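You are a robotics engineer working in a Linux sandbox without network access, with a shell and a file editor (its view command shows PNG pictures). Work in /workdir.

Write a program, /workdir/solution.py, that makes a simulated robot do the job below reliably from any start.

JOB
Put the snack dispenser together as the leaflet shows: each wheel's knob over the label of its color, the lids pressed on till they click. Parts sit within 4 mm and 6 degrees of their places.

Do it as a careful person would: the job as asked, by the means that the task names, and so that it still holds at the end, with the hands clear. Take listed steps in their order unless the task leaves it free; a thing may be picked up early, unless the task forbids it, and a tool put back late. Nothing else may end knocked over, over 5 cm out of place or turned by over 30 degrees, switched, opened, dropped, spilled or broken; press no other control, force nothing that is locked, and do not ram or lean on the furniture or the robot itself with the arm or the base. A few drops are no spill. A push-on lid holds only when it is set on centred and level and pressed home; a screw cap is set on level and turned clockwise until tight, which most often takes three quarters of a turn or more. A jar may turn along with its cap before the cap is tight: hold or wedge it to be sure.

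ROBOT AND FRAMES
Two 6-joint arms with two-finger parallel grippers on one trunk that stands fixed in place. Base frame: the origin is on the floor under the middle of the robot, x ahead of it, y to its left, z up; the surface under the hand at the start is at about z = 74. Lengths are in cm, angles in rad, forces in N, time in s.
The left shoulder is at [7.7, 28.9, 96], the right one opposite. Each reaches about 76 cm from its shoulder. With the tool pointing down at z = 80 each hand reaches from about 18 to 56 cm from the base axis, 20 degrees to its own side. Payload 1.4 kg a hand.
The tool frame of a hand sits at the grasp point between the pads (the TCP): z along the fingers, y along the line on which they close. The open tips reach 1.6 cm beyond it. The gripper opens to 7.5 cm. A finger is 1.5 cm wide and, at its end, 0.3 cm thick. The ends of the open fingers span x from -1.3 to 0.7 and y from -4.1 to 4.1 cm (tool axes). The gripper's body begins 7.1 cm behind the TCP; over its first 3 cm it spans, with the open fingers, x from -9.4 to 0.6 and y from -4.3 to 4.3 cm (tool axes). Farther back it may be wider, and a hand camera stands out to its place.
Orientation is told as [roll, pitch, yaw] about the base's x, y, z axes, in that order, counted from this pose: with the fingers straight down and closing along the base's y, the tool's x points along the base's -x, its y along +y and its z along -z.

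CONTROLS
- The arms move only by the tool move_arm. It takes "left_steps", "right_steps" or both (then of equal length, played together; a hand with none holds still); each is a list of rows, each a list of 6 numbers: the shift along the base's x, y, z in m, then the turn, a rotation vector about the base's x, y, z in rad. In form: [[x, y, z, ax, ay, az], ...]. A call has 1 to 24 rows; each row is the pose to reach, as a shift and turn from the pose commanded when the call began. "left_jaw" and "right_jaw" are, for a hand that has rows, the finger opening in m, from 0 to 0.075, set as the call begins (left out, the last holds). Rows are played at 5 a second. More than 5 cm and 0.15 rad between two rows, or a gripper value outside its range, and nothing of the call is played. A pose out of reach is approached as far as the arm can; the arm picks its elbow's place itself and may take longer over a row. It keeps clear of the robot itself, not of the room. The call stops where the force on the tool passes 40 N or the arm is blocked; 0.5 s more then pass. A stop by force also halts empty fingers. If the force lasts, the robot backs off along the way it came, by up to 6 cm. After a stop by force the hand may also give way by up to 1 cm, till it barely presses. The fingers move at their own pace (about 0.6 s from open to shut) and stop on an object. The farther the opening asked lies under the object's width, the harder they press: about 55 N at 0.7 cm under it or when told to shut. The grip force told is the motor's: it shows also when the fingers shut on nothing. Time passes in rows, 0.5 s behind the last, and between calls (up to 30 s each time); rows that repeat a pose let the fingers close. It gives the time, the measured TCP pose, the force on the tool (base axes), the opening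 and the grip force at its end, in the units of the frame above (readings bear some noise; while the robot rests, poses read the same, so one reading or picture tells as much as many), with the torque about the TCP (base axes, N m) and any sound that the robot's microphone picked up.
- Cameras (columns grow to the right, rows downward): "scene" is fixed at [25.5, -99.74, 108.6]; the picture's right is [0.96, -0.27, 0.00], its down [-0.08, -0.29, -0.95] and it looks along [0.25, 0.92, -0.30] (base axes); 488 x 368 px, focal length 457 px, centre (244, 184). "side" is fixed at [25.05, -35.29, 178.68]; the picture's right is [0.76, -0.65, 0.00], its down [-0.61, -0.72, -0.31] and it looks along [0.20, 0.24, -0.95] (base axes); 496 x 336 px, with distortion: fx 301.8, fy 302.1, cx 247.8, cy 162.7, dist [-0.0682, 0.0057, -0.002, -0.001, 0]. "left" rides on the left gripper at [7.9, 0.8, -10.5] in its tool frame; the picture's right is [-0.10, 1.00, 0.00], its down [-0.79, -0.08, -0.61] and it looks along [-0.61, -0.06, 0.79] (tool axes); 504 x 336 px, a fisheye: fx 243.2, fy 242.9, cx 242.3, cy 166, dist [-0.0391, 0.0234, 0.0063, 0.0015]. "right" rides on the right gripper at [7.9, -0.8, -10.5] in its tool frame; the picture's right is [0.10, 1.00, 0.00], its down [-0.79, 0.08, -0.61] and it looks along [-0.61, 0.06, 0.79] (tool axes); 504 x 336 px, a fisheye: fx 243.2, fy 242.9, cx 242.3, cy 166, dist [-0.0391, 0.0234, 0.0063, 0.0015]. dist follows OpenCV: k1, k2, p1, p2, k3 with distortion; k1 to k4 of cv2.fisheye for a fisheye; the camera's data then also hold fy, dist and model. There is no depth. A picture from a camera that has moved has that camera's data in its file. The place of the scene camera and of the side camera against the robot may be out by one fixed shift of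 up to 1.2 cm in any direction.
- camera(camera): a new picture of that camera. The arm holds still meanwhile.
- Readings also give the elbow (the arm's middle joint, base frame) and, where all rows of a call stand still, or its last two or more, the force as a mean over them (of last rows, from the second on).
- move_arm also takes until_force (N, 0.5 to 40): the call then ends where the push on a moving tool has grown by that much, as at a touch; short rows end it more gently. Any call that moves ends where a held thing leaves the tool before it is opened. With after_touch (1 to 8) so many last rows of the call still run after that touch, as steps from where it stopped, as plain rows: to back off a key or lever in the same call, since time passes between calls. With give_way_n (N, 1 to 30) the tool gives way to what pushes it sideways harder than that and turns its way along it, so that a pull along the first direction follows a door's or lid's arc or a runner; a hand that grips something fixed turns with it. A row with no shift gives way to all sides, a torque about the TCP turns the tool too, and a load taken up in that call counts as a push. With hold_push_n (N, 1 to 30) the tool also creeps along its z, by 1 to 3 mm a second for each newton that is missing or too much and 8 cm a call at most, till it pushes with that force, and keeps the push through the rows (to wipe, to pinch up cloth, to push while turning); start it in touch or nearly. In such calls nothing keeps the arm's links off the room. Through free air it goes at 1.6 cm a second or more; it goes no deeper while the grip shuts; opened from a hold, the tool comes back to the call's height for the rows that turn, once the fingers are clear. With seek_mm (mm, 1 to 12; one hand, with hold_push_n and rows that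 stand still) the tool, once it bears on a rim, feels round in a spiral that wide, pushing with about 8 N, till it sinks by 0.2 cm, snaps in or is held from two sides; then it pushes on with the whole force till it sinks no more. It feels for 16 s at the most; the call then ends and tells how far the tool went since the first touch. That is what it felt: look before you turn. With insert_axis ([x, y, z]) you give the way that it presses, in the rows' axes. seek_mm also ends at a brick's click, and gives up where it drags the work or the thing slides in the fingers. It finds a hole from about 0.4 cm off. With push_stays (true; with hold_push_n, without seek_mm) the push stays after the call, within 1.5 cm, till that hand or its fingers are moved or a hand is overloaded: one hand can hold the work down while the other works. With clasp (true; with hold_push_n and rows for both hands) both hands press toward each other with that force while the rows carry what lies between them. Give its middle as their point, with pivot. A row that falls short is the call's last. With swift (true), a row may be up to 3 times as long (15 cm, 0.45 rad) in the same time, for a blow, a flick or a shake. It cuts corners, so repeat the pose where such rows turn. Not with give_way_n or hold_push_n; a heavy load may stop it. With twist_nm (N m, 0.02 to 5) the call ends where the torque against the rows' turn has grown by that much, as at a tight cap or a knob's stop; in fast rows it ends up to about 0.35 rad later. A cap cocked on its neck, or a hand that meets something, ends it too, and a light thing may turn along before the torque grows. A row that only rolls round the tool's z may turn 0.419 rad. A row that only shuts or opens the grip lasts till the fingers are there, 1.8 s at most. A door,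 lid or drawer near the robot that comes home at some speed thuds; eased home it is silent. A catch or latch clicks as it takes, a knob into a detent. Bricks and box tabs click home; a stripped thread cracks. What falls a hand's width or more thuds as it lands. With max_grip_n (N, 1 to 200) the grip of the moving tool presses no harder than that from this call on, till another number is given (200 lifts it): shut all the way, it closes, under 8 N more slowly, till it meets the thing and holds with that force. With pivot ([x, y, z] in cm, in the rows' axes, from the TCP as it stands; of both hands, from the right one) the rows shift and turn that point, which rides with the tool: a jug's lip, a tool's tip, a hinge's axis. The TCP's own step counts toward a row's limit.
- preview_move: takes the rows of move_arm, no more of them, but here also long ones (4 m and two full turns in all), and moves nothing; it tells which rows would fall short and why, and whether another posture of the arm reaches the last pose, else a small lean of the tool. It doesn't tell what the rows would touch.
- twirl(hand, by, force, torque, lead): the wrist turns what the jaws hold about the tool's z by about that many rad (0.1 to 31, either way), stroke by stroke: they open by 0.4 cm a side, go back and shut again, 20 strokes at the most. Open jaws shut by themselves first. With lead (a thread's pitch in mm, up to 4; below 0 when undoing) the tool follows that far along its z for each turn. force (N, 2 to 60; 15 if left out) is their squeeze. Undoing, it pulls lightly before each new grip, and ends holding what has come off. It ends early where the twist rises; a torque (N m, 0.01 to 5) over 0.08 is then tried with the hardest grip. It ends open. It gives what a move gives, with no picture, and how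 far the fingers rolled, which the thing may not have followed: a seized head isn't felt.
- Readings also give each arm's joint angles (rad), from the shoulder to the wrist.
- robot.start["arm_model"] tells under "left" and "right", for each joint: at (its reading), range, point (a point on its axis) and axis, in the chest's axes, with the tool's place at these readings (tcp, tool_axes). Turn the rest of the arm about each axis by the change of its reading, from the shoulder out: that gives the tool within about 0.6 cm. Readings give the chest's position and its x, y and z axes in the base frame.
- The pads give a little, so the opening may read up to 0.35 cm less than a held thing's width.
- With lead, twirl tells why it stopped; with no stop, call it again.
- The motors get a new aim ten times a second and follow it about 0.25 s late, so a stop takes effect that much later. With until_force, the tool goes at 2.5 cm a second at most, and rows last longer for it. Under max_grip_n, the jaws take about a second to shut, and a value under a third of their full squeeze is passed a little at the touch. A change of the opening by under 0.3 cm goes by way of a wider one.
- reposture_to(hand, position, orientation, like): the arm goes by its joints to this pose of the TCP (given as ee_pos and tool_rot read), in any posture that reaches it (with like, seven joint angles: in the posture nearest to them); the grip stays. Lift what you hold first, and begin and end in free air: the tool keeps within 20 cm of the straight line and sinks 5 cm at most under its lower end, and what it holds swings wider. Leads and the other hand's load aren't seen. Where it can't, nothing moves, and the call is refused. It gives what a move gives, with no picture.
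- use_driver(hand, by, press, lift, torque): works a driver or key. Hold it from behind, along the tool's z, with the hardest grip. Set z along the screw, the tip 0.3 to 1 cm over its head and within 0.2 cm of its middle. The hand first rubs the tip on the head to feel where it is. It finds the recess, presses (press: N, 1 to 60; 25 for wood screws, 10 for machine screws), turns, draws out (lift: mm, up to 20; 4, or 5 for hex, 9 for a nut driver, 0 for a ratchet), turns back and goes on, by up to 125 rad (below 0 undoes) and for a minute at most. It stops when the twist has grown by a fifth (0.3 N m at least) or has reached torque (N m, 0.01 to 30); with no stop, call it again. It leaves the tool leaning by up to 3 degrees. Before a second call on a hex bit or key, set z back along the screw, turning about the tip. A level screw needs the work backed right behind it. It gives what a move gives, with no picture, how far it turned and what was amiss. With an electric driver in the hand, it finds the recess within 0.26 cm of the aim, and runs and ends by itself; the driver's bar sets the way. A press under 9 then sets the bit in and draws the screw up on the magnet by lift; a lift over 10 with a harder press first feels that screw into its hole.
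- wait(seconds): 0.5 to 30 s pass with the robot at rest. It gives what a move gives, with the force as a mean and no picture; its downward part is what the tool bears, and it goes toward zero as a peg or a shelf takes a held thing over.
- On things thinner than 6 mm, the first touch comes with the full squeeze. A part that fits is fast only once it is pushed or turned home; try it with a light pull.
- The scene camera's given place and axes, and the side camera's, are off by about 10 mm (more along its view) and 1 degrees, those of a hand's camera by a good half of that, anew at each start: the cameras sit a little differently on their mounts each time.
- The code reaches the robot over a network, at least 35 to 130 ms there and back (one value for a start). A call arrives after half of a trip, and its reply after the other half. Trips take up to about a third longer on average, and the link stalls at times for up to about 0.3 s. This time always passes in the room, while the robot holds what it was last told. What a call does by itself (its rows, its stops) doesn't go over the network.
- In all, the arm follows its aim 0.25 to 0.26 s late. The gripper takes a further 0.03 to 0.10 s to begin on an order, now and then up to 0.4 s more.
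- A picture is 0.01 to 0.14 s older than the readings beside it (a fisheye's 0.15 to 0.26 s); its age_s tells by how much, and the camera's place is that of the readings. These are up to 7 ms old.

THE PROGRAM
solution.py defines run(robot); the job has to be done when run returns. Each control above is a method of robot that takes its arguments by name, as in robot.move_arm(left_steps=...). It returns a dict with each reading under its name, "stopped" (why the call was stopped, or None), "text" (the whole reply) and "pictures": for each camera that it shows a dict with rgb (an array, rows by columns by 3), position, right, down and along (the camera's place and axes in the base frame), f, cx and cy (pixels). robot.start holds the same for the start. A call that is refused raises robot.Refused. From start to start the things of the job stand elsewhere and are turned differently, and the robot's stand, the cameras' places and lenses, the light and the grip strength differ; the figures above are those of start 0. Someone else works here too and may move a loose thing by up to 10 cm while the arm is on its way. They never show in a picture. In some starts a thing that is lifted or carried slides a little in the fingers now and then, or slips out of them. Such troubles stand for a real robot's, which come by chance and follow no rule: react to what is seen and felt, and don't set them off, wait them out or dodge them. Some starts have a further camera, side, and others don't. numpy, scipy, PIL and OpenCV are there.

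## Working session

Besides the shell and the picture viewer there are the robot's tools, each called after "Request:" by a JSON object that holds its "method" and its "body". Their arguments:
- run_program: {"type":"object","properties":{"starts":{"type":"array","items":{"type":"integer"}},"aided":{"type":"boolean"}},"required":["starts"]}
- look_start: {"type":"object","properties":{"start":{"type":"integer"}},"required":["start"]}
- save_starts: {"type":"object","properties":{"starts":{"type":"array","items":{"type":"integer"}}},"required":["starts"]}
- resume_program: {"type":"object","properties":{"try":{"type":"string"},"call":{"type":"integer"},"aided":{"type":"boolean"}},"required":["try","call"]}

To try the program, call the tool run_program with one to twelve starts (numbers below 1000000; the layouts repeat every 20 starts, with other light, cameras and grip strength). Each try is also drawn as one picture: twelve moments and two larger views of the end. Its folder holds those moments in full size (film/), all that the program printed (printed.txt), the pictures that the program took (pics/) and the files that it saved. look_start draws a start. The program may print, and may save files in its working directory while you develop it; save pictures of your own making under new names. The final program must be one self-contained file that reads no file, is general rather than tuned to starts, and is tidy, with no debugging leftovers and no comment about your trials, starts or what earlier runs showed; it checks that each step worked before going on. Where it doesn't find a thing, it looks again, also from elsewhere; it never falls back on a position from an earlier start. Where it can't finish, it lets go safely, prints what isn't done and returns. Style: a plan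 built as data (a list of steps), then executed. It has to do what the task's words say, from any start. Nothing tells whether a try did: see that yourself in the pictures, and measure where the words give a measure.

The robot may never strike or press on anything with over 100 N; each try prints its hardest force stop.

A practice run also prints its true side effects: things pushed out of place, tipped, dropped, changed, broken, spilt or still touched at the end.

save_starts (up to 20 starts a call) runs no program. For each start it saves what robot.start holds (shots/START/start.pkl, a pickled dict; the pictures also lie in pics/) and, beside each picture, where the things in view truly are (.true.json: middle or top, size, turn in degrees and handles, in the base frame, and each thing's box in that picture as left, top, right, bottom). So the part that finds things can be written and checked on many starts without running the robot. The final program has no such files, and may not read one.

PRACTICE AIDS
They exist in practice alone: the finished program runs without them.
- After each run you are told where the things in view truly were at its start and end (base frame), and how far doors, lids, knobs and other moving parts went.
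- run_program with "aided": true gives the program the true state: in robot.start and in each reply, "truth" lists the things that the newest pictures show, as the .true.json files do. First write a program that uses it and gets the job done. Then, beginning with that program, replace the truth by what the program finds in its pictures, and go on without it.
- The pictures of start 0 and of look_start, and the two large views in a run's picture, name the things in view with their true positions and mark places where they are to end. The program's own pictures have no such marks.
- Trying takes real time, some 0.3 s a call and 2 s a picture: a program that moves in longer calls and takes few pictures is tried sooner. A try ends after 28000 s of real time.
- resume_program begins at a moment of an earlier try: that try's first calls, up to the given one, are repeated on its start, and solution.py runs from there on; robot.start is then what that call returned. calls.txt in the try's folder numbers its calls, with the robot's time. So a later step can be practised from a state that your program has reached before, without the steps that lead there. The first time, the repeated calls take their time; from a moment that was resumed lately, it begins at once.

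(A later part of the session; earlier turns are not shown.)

Request:
{"method": "run_program", "body": {"starts": [5,10], "aided": true}}

```text
start 5: the program ran to its end; ended at 213 s after 162 calls; force stops 0; side effects: none; picture: runs/004_start5/film.png
truly, at the start (base frame, cm): dispenser foot middle [46.0, -1.0, 75.9], turned -87.0 degrees; bridge board middle [32.3, -5.9, 74.8], turned -93.0 degrees; steel leg middle [48.9, -20.6, 79.6], turned -61.0 degrees; chute middle [55.7, 25.6, 78.4], turned 147.0 degrees; orange paddle wheel middle [61.6, 15.1, 75.6], turned 139.0 degrees; clear canister middle [43.8, 29.7, 79.6], turned 112.0 degrees; steel leg middle [52.3, -26.7, 79.6], turned -61.0 degrees; chute middle [34.6, 38.8, 78.4], turned -166.0 degrees; green paddle wheel middle [31.5, 13.4, 75.9], turned 126.0 degrees; clear canister middle [66.9, 32.5, 79.6], turned 11.0 degrees; canister lid middle [35.6, -26.1, 75.3], turned 43.0 degrees; canister lid middle [38.6, -42.7, 75.3], turned 23.0 degrees; packing block middle [50.6, -23.7, 75.3], turned -61.0 degrees
truly, at the end (base frame, cm): dispenser foot middle [46.0, -1.0, 75.9], turned -87.0 degrees; bridge board middle [32.3, -5.9, 74.8], turned -93.0 degrees; steel leg middle [48.9, -20.6, 79.6], turned -61.0 degrees; chute middle [55.7, 25.6, 78.4], turned 147.0 degrees; orange paddle wheel middle [61.6, 15.1, 75.6], turned 139.0 degrees; clear canister middle [43.8, 29.7, 79.6], turned 112.0 degrees; steel leg middle [52.3, -26.7, 79.6], turned -61.0 degrees; chute middle [34.6, 38.8, 78.4], turned -166.0 degrees; green paddle wheel middle [31.5, 13.4, 75.9], turned 126.0 degrees; clear canister middle [66.9, 32.5, 79.6], turned 11.0 degrees; canister lid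 middle [35.6, -26.1, 75.3], turned 43.0 degrees; canister lid middle [38.6, -42.7, 75.3], turned 23.0 degrees; blue tub middle [51.5, -84.0, 76.5], turned -90.0 degrees
.02 -0.54  0.19 -0.25] [4.8, 0.3, 0.1]
53 right dispenser foot 35 -0.6 30.0 [-0.05  0.09 -0.06 -0.1   0.17  0.43] [-1.8, -5.3, -0.9]
54 right dispenser foot 60 0.9 26.0 [ 0.06  0.07  0.06 -0.   -0.57 -0.23] [-7.4, -5.2, -1.3]
55 right dispenser foot 60 -0.9 26.0 [0.06 0.08 0.06 0.02 0.09 0.21] [-7.4, -6.6, -1.0]
56 right bridge board 75 0 24.5 [ 0.1  -0.08 -0.03 -0.31  0.09 -0.63] [3.8, 3.3, -0.5]
57 right bridge board 50 0 27.5 [ 0.01  0.06 -0.11 -0.2   0.22 -0.22] [1.7, 2.1, -0.6]
58 right bridge board 35 0.6 31.5 [ 0.19  0.04 -0.05 -0.22 -0.19 -0.44] [0.1, 0.7, 0.0]
59 right bridge board 35 -0.6 31.5 [-0.16 -0.12  0.07 -0.17  0.49  0.41] [0.2, -0.9, -2.3]
60 right bridge board 60 0.9 27.5 [-0.06  0.02 -0.08 -0.19 -0.18 -0.42] [-4.4, -3.9, -1.0]
61 right bridge board 60 -0.9 27.5 [-0.08 -0.02  0.07  0.17  0.36  0.26] [-1.5, -3.1, -1.0]
62 right canister lid 75 0 24.5 [ 0.1  -0.04  0.01 -0.27 -0.1  -0.2 ] [2.8, 1.0, 0.7]
63 right canister lid 50 0 27.5 [-0.13  0.02  0.09 -0.24  0.55  0.12] [2.8, 0.9, 1.2]
64 right canister lid 35 0.6 31.5 [ 0.13  0.06 -0.1  -0.37  0.05 -0.22] [-0.8, 1.8, -0.4]
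65 right canister lid 35 -0.6 31.5 [-1.05 -9.86 -1.02  5.93 20.4  43.57] [2.8, 0.6, 0.8]
66 right canister lid 60 0.9 26.0 [ -1.23  -9.62  -0.95 -10.33  23.2   40.64] [-3.3, 1.2, -0.9]
67 right canister lid 60 -0.9 26.0 [-1.18 -9.91 -1.05 25.2   5.26 41.23] [4.0, -0.5, 0.1]
68 right canister lid 75 0 24.5 [-2.65 -1.4  -0.87 22.85 10.89 31.29] [-7.8, 4.1, -1.5]
69 right canister lid 50 0 27.5 [-2.91 -1.33 -1.16 16.03 14.92 34.57] [4.0, -2.8, -0.3]
70 right canister lid 35 0.6 31.5 [-2.87 -1.31 -0.97 -3.74 19.51 36.1 ] [1.8, -0.4, 0.2]
71 right canister lid 35 -0.6 31.5 [-2.79 -1.18 -0.89 16.35 10.55 36.63] [2.1, -1.3, 0.7]
72 right canister lid 60 0.9 26.0 [-2.65 -1.21 -0.98  3.83 23.92 32.02] [-3.9, 1.5, -0.6]
73 right canister lid 60 -0.9 26.0 [-2.96 -1.29 -0.92 23.   -8.92 33.08] [2.2, -1.6, 0.0]
74 right packing block 75 0 20.0 [ -7.45 -11.98   0.88  20.23  12.04 -11.27] [-7.6, 2.9, -1.7]
75 right packing block 50 0 23.0 [ -7.95 -12.15   0.93  21.61  14.1   -6.07] [4.5, -2.1, 0.0]
76 right packing block 35 0.6 24.0 [ -8.03 -11.97   0.82  10.61  24.6    0.1 ] [-0.5, 0.7, -1.0]
77 right packing block 35 -0.6 24.0 [ -8.09 -11.78   0.88  26.72  -1.05   0.88] [2.7, -1.8, 1.1]
78 right packing block 60 0.9 21.5 [ -8.04 -11.74   0.76   2.17  23.02 -13.38] [-6.7, 1.1, -1.5]
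79 right packing block 60 -0.9 21.5 [ -8.44 -11.66   0.92  22.83  -7.16 -12.66] [3.5, -1.3, -0.2]

start 10: the program ran to its end; ended at 184 s after 158 calls; force stops 0; side effects: none; picture: runs/004_start10/film.png
truly, at the start (base frame, cm): dispenser foot middle [49.9, 0.6, 75.9], turned -164.0 degrees; bridge board middle [29.7, 4.8, 74.8], turned -96.0 degrees; steel leg middle [45.1, -18.9, 79.6], turned -78.0 degrees; chute middle [45.7, 22.1, 78.4], turned -119.0 degrees; orange paddle wheel middle [26.7, 24.1, 75.6], turned -64.0 degrees; clear canister middle [56.5, 17.7, 79.6], turned 114.0 degrees; steel leg middle [46.6, -25.8, 79.6], turned -78.0 degrees; chute middle [33.6, 42.0, 78.4], turned 13.0 degrees; green paddle wheel middle [37.7, 29.1, 75.9], turned -4.0 degrees; clear canister middle [57.9, 35.7, 79.6], turned 54.0 degrees; canister lid middle [33.2, -26.2, 75.3], turned 16.0 degrees; canister lid middle [45.0, -44.2, 75.3], turned -153.0 degrees; packing block middle [45.8, -22.3, 75.3], turned -78.0 degrees
truly, at the end (base frame, cm): dispenser foot middle [49.9, 0.6, 75.9], turned -164.0 degrees; bridge board middle [29.7, 4.8, 74.8], turned -96.0 degrees; steel leg middle [45.1, -18.9, 79.6], turned -78.0 degrees; chute middle [45.7, 22.1, 78.4], turned -119.0 degrees; orange paddle wheel middle [26.7, 24.1, 75.6], turned -64.0 degrees; clear canister middle [56.5, 17.7, 79.6], turned 114.0 degrees; steel leg middle [46.6, -25.8, 79.6], turned -78.0 degrees; chute middle [33.6, 42.0, 78.4], turned 13.0 degrees; green paddle wheel middle [37.7, 29.1, 75.9], turned -4.0 degrees; clear canister middle [57.9, 35.7, 79.6], turned 54.0 degrees; canister lid middle [33.2, -26.2, 75.3], turned 16.0 degrees; canister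 lid middle [45.0, -44.2, 75.3], turned -153.0 degrees; packing block middle [45.8, -22.3, 75.3], turned -78.0 degrees
6 24.0 [-39.95  -6.33   3.18  22.49  95.48  30.16] [0.3, 0.0, -1.1]
51 right dispenser foot 50 0 26.0 [-0.07  0.22  0.36  0.08  0.07  0.17] [2.1, -0.2, 1.2]
52 right dispenser foot 35 0.6 30.0 [ 0.    0.1  -0.12 -0.2   0.28 -0.2 ] [4.5, 1.3, 0.1]
53 right dispenser foot 35 -0.6 30.0 [-0.01 -0.05  0.02  0.23  0.17  0.18] [1.6, 1.7, 1.0]
54 right bridge board 75 0 24.5 [ 0.17  0.11 -0.04  0.29 -0.41 -0.36] [-3.6, -7.4, -1.6]
55 right bridge board 50 0 27.5 [-0.13 -0.2  -0.25 -0.3   0.08  0.02] [3.3, 3.3, 0.4]
56 right bridge board 35 0.6 31.5 [-0.03 -0.14 -0.02 -0.17  0.09 -0.16] [3.5, 2.2, -0.6]
57 right bridge board 35 -0.6 31.5 [-0.05 -0.    0.02  0.03  0.19  0.3 ] [1.1, 2.6, 1.4]
58 right bridge board 60 0.9 27.5 [ 0.12  0.02 -0.2   0.27 -0.21 -0.27] [-4.3, -4.7, -0.9]
59 right bridge board 60 -0.9 27.5 [ 0.02  0.07 -0.03  0.27  0.23  0.17] [2.7, 2.9, 0.7]
60 right canister lid 75 0 24.5 [ 0.13 -0.09 -0.17 -0.08  0.15 -0.28] [2.3, 0.4, -0.6]
61 right canister lid 50 0 27.5 [-0.02 -0.33  0.08 -0.16  0.39 -0.2 ] [2.9, 0.9, 0.0]
62 right canister lid 35 0.6 31.5 [ 0.05 -0.14 -0.17 -0.27  0.29 -0.1 ] [2.6, -1.4, 1.0]
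63 right canister lid 35 -0.6 31.5 [ -1.29 -10.31  -1.06   7.71  21.74  47.29] [1.6, -0.6, 1.2]
64 right canister lid 60 0.9 26.0 [ -1.32 -10.43  -0.8  -11.13  26.65  43.57] [-2.0, 0.2, -1.4]
65 right canister lid 60 -0.9 26.0 [ -1.34 -10.59  -0.97  28.45   5.15  43.91] [3.3, -1.4, 0.1]
66 right canister lid 75 0 24.5 [-8.68  4.3   0.23 26.3  10.72 29.06] [-7.1, 3.2, -1.3]
67 right canister lid 50 0 27.5 [-8.55  4.23  0.43 19.3  13.97 33.47] [3.7, -1.0, 0.2]
68 right canister lid 35 0.6 31.5 [-8.6   4.25  0.38 -0.77 20.28 35.51] [3.4, -2.0, -0.1]
69 right canister lid 35 -0.6 31.5 [-8.66  4.3   0.48 18.52  8.06 35.97] [0.6, 1.0, 0.5]
70 right canister lid 60 0.9 26.0 [-8.46  4.24  0.51  5.89 25.95 30.39] [-4.3, 1.8, -0.3]
71 right canister lid 60 -0.9 26.0 [ -8.69   4.22   0.47  24.45 -11.63  31.  ] [4.7, -2.3, 0.3]
72 right packing block 75 0 20.0 [-8.48  3.39  0.31 17.58 21.43 26.13] [-9.6, -1.3, -1.4]
73 right packing block 50 0 23.0 [-8.93  3.38  0.43 10.74 21.4  30.68] [4.1, 0.6, -0.1]
74 right packing block 35 0.6 24.0 [-8.89  3.33  0.43 -9.17 17.62 33.11] [4.3, 0.0, 0.1]
75 right packing block 35 -0.6 24.0 [-8.85  3.34  0.39 13.07 15.09 33.5 ] [3.0, 0.0, 1.4]
76 right packing block 60 0.9 21.5 [-8.65  3.47  0.43 -7.38 25.38 27.38] [-5.3, -2.8, 0.0]
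77 right packing block 60 -0.9 21.5 [-8.84  3.41  0.42 27.05  1.67 27.92] [4.9, 0.7, -0.1]
```

```bash
cd /workdir; cut -c1-130 runs/004_start10/printed.txt | awk 'NR<=48' | awk 'NR%2==1'; python3 -c "
import pickle
L=pickle.load(open('runs/004_start5/log.pkl','rb'))
print(L[65]['r']['text'][:1500])
L=pickle.load(open('runs/004_start10/log.pkl','rb'))
for i in range(1,len(L)):
    t=L[i]['r']['text']
    x=[l for l in t.split('\n') if not l.startswith(('left_','right_','chest','time_s','left joints','right joints'))]
    if x: print(i,x)
"
```

```text
6 left dispenser foot 50 0 26.0 [ 0.11  0.31 -0.09  0.01  0.21 -0.15] [-6.7, 4.9, -1.2]
8 left dispenser foot 35 -0.6 30.0 [-0.19 -0.06 -0.22  0.51  0.1   0.53] [5.0, -1.6, 0.5]
10 left bridge board 75 0 24.5 [-0.08 -0.09 -0.06  0.05  0.35 -0.59] [3.7, -3.7, -0.4]
12 left bridge board 35 0.6 31.5 [-0.18 -0.06 -0.03 -0.29  0.24 -0.45] [1.1, -4.3, 0.2]
14 left bridge board 60 0.9 27.5 [-0.02 -0.13  0.15 -0.3   0.18 -0.62] [-1.9, 4.7, -0.9]
16 left chute 75 0 21.5 [ 0.19 -0.15 -0.03 -0.37 -0.4  -0.41] [-8.5, 1.7, -2.2]
18 left chute 35 0.6 25.5 [-0.21  0.16 -0.09  0.28  0.43 -0.43] [3.2, -2.3, 0.0]
20 left chute 60 0.9 23.0 [ 0.08 -0.    0.16 -0.52 -0.17 -0.52] [-5.2, 1.8, -0.2]
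22 left orange paddle wheel 75 0 24.5 [-0.14 -0.01 -0.16 -0.06  0.6  -0.39] [4.0, -0.9, 0.3]
24 left orange paddle wheel 35 0.6 30.0 [ 3.35 -0.98  1.13 -2.14  5.81 -0.2 ] [1.2, -1.8, 1.2]
26 left orange paddle wheel 60 0.9 26.0 [-1.5  -7.81  0.41 -7.14 39.37 45.58] [2.8, -0.9, -0.1]
28 left clear canister 50 0 21.5 [-23.3   -0.23   2.85  34.79  27.23   8.53] [-4.2, 2.3, -0.5]
30 left clear canister 35 -0.6 24.0 [-20.35   2.43   2.07  55.52  -2.19 -15.9 ] [2.5, -3.2, -0.1]
32 left chute 50 0 23.0 [-20.05   2.48   2.41  14.06  50.87 -26.17] [2.2, 1.6, -0.3]
34 left chute 35 -0.6 25.5 [-14.81  -0.82   2.25  30.41  58.65  10.09] [-1.3, 2.0, 0.3]
36 left chute 60 -0.9 23.0 [-20.77  -1.6    2.51  34.75  54.76   4.43] [2.7, -0.6, -1.5]
38 left green paddle wheel 50 0 26.0 [-19.31   5.97   3.83  15.24  70.52  -5.87] [3.0, -0.1, -1.3]
40 left green paddle wheel 35 -0.6 30.0 [-14.93  -1.18   3.39  41.45  77.62  23.22] [1.9, 1.5, -0.6]
42 left green paddle wheel 60 -0.9 26.0 [-22.13   1.86   2.96  36.11  65.58  45.46] [-0.1, 0.4, 1.1]
44 left clear canister 35 0.6 24.0 [-41.14   0.37   3.5  -41.37  82.36 -13.18] [3.1, -0.2, -1.8]
51 right dispenser foot 50 0 26.0 [-0.07  0.22  0.36  0.08  0.07  0.17] [2.1, -0.2, 1.2]
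53 right dispenser foot 35 -0.6 30.0 [-0.01 -0.05  0.02  0.23  0.17  0.18] [1.6, 1.7, 1.0]
55 right bridge board 50 0 27.5 [-0.13 -0.2  -0.25 -0.3   0.08  0.02] [3.3, 3.3, 0.4]
57 right bridge board 35 -0.6 31.5 [-0.05 -0.    0.02  0.03  0.19  0.3 ] [1.1, 2.6, 1.4]
time_s: 172.3
left_ee_pos: [20.29, 35.26, 103.48]
left_tool_rot: [0.208, 0.056, -0.569]
left_contact_force: [0.8, 0.6, -0.7]
left_moment: [0.05, 0.02, 0.0]
left_width: 7.5
left_finger_force: 0.0
left_joint angles: [0.03, -0.386, 0.0, 1.939, 1.527, 1.777, -0.552]
left_elbow: [-1.91, 30.2, 120.49]
right_ee_pos: [23.01, -29.21, 88.17]
right_tool_rot: [0.072, -0.246, 0.27]
right_contact_force: [2.8, 0.6, 0.8]
right_moment: [0.01, 0.02, 0.07]
right_width: 7.5
right_finger_force: 0.1
right_joint angles: [-0.016, -0.387, 0.0, 2.517, 0.794, 1.433, -0.279]
right_elbow: [-1.99, -29.89, 120.41]
right hand out of reach, approached as far as the arm can: row 6 (row 6: the arm would meet the robot's body; short by 1.1 cm and 0.122 rad)
right joints allow a turn about the tool's z of: [0.0, -1.92]
chest position: [-0.01, -0.0, 96.02]
chest axes: [[1.0, 0.0, 0.0], [0.0, 1.0, 0.0], [0.0, 0.0, 1.0]]
23 ["left hand out of reach, approached as far as the arm can: row 2 (row 2: the arm would meet the robot's body; short by 0.7 cm and 0.017 rad)"]
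25 ["left hand out of reach, approached as far as the arm can: row 6 (row 6: the arm would meet the robot's body; short by 0.4 cm and 0.052 rad)"]
28 ['left hand out of reach, approached as far as the arm can: row 3 (row 3: joint 4 at its end (1 is at the shoulder); short by 3.6 cm and 0.105 rad)']
29 ['left hand out of reach, approached as far as the arm can: row 1 (row 1: joint 4 at its end (1 is at the shoulder); short by 0.5 cm and 0.052 rad)']
32 ["left hand out of reach, approached as far as the arm can: row 2 (row 2: the arm would meet the robot's body; short by 0.5 cm and 0.017 rad)"]
33 ["left hand out of reach, approached as far as the arm can: row 1 (row 1: the arm would meet the robot's body; short by 0.8 cm and 0.087 rad)"]
34 ["left hand out of reach, approached as far as the arm can: row 1 (row 1: the arm would meet the robot's body; short by 1.3 cm and 0.122 rad)"]
35 ['left hand out of reach, approached as far as the arm can: row 9 (row 9: joint 4 at its end (1 is at the shoulder); short by 1.0 cm and 0.122 rad)']
36 ["left hand out of reach, approached as far as the arm can: row 9 (row 9: the arm would meet the robot's body; short by 0.4 cm and 0.175 rad)"]
37 ['left hand out of reach, approached as far as the arm can: row 3 (row 3: joint 4 at its end (1 is at the shoulder); short by 1.2 cm and 0.035 rad)']
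38 ["left hand out of reach, approached as far as the arm can: row 2 (row 2: the arm would meet the robot's body; short by 2.1 cm and 0.052 rad)"]
39 ["left hand out of reach, approached as far as the arm can: row 1 (row 1: the arm would meet the robot's body; short by 1.5 cm and 0.105 rad)"]
40 ["left hand out of reach, approached as far as the arm can: row 1 (row 1: the arm would meet the robot's body; short by 1.3 cm and 0.122 rad)"]
41 ['left hand out of reach, approached as far as the arm can: row 3 (row 3: joint 4 at its end (1 is at the shoulder); short by 0.3 cm and 0.052 rad)']
42 ["left hand out of reach, approached as far as the arm can: row 1 (row 1: the arm would meet the robot's body; short by 0.5 cm and 0.105 rad)"]
43 ['left hand out of reach, approached as far as the arm can: row 1 (row 1: joint 4 at its end (1 is at the shoulder); short by 2.1 cm and 0.105 rad)']
44 ["left hand out of reach, approached as far as the arm can: row 4 (row 4: the arm would meet the robot's body; short by 0.5 cm and 0.07 rad)"]
45 ["left hand out of reach, approached as far as the arm can: row 3 (row 3: the arm would meet the robot's body; short by 1.1 cm and 0.14 rad)"]
63 ["right hand out of reach, approached as far as the arm can: row 5 (row 5: the arm would meet the robot's body; short by 0.3 cm and 0.035 rad)"]
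66 ['right hand out of reach, approached as far as the arm can: row 4 (row 4: joint 4 at its end (1 is at the shoulder); short by 2.1 cm and 0.035 rad)']
72 ['right hand out of reach, approached as far as the arm can: row 12 (row 12: joint 4 at its end (1 is at the shoulder); short by 0.8 cm and 0.052 rad)']
```

```bash
cd /workdir; cat > dev/crop.py <<'E'
import pickle,cv2,numpy as np,sys
sys.path.insert(0,'/workdir/dev')
def proj(p,X):
    R=np.array([p['right'],p['down'],p['along']]);c=(np.asarray(X,float)-p['position'])@R.T
    return cv2.fisheye.projectPoints(c.reshape(-1,1,3),np.zeros(3),np.zeros(3),np.array([[p['f'],0,p['cx']],[0,p['fy'],p['cy']],[0,0,1]]),np.array(p['dist']))[0].reshape(-1,2)
def crop(im,c,h,sz,flip=True,gam=1.):
    M=np.array([[sz/(2*h),0,sz/2-c[0]*sz/(2*h)],[0,sz/(2*h),sz/2-c[1]*sz/(2*h)]])
    o=cv2.warpAffine(im[:,:,::-1],M,(sz,sz),flags=cv2.INTER_CUBIC)
    o=(255*(o/255.)**gam).astype(np.uint8)
    return np.ascontiguousarray(o[::-1,::-1] if flip else o)
def tile(ims,n):
    ims=ims+[np.zeros_like(ims[0])]*(-len(ims)%n)
    return np.vstack([np.hstack(ims[i:i+n]) for i in range(0,len(ims),n)])
E
python3 -c "
exec(open('dev/crop.py').read())
L=pickle.load(open('runs/004_start5/log.pkl','rb'))
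T=L[0]['truth']
print([(i,l['tag']) for i,l in enumerate(L) if i and l['tag']!=L[i-1]['tag']])
ims=[]
for i,k,h in [(16,3,65),(17,3,65),(18,3,65),(31,7,65),(25,5,75),(26,5,75),(27,5,75),(29,5,75),(37,8,45),(38,8,45),(39,8,45),(22,4,45)]:
    p=L[i]['pic'];c=proj(p,[T[k]['centre']])[0];o=crop(p['rgb'],c,h,400,gam=.8);cv2.putText(o,str(i),(5,20),0,.7,(0,255,255),2);ims.append(o)
cv2.imwrite('v/a.png',tile(ims,4))
"
```

```text
[(1, 'jaw'), (6, 'dispenser foot'), (11, 'bridge board'), (17, 'chute'), (22, 'orange paddle wheel'), (25, 'clear canister'), (31, 'chute'), (37, 'green paddle wheel'), (43, 'clear canister'), (46, 'jaw'), (51, 'dispenser foot'), (56, 'bridge board'), (62, 'canister lid'), (74, 'packing block')]
```

View /workdir/v/a.png

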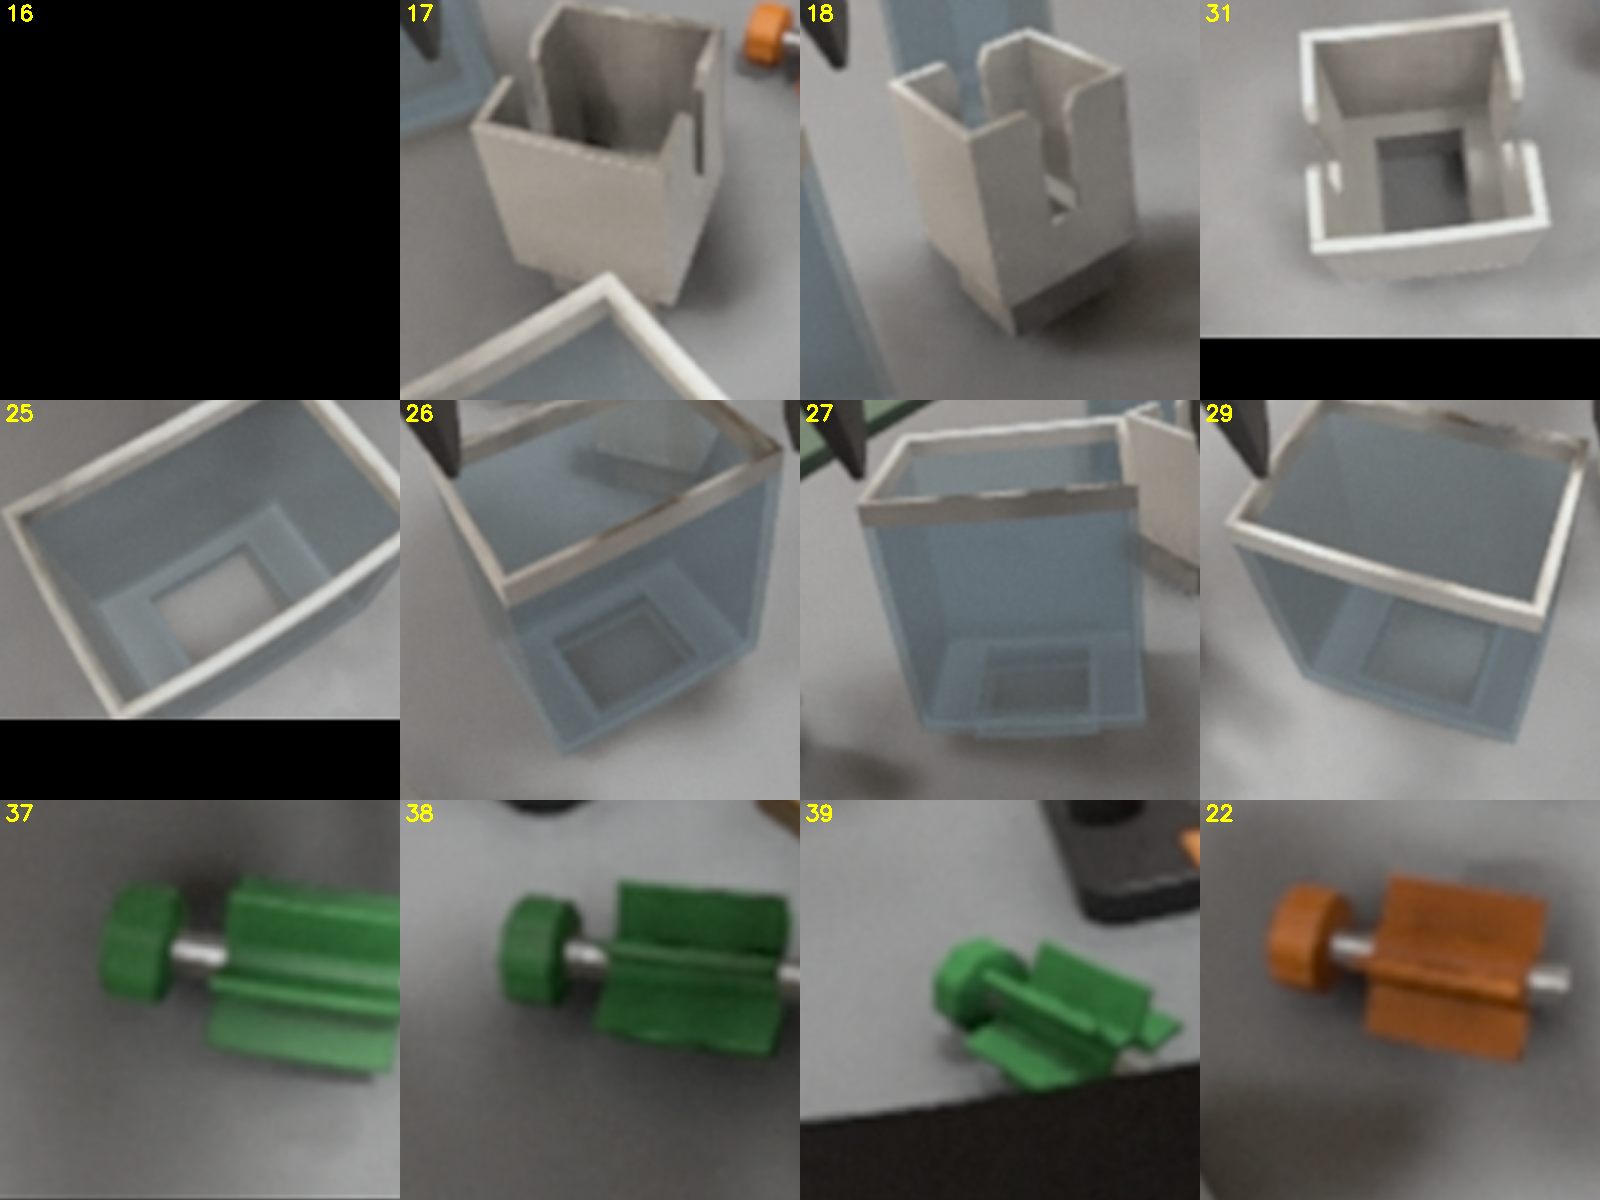

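```bash
cd /workdir; python3 -c "
exec(open('dev/crop.py').read())
L=pickle.load(open('runs/004_start5/log.pkl','rb'))
T=L[0]['truth']
ims=[]
for i,k,h in [(51,0,135),(53,0,135),(57,1,135),(62,10,55),(64,10,45),(75,12,75),(76,12,75),(78,12,80)]:
    p=L[i]['pic'];c=proj(p,[T[k]['centre']])[0]+([0,15] if k==12 else 0);o=crop(p['rgb'],c,h,450,gam=.6);cv2.putText(o,str(i),(5,20),0,.7,(0,255,255),2);ims.append(o)
for i in (46,47,48,50):
    p=L[i]['pic'];o=crop(p['rgb'],(250,200),150,450,gam=.5);ims.append(o)
cv2.imwrite('v/a.png',tile(ims,4))
"
```

```text
(no output)
```

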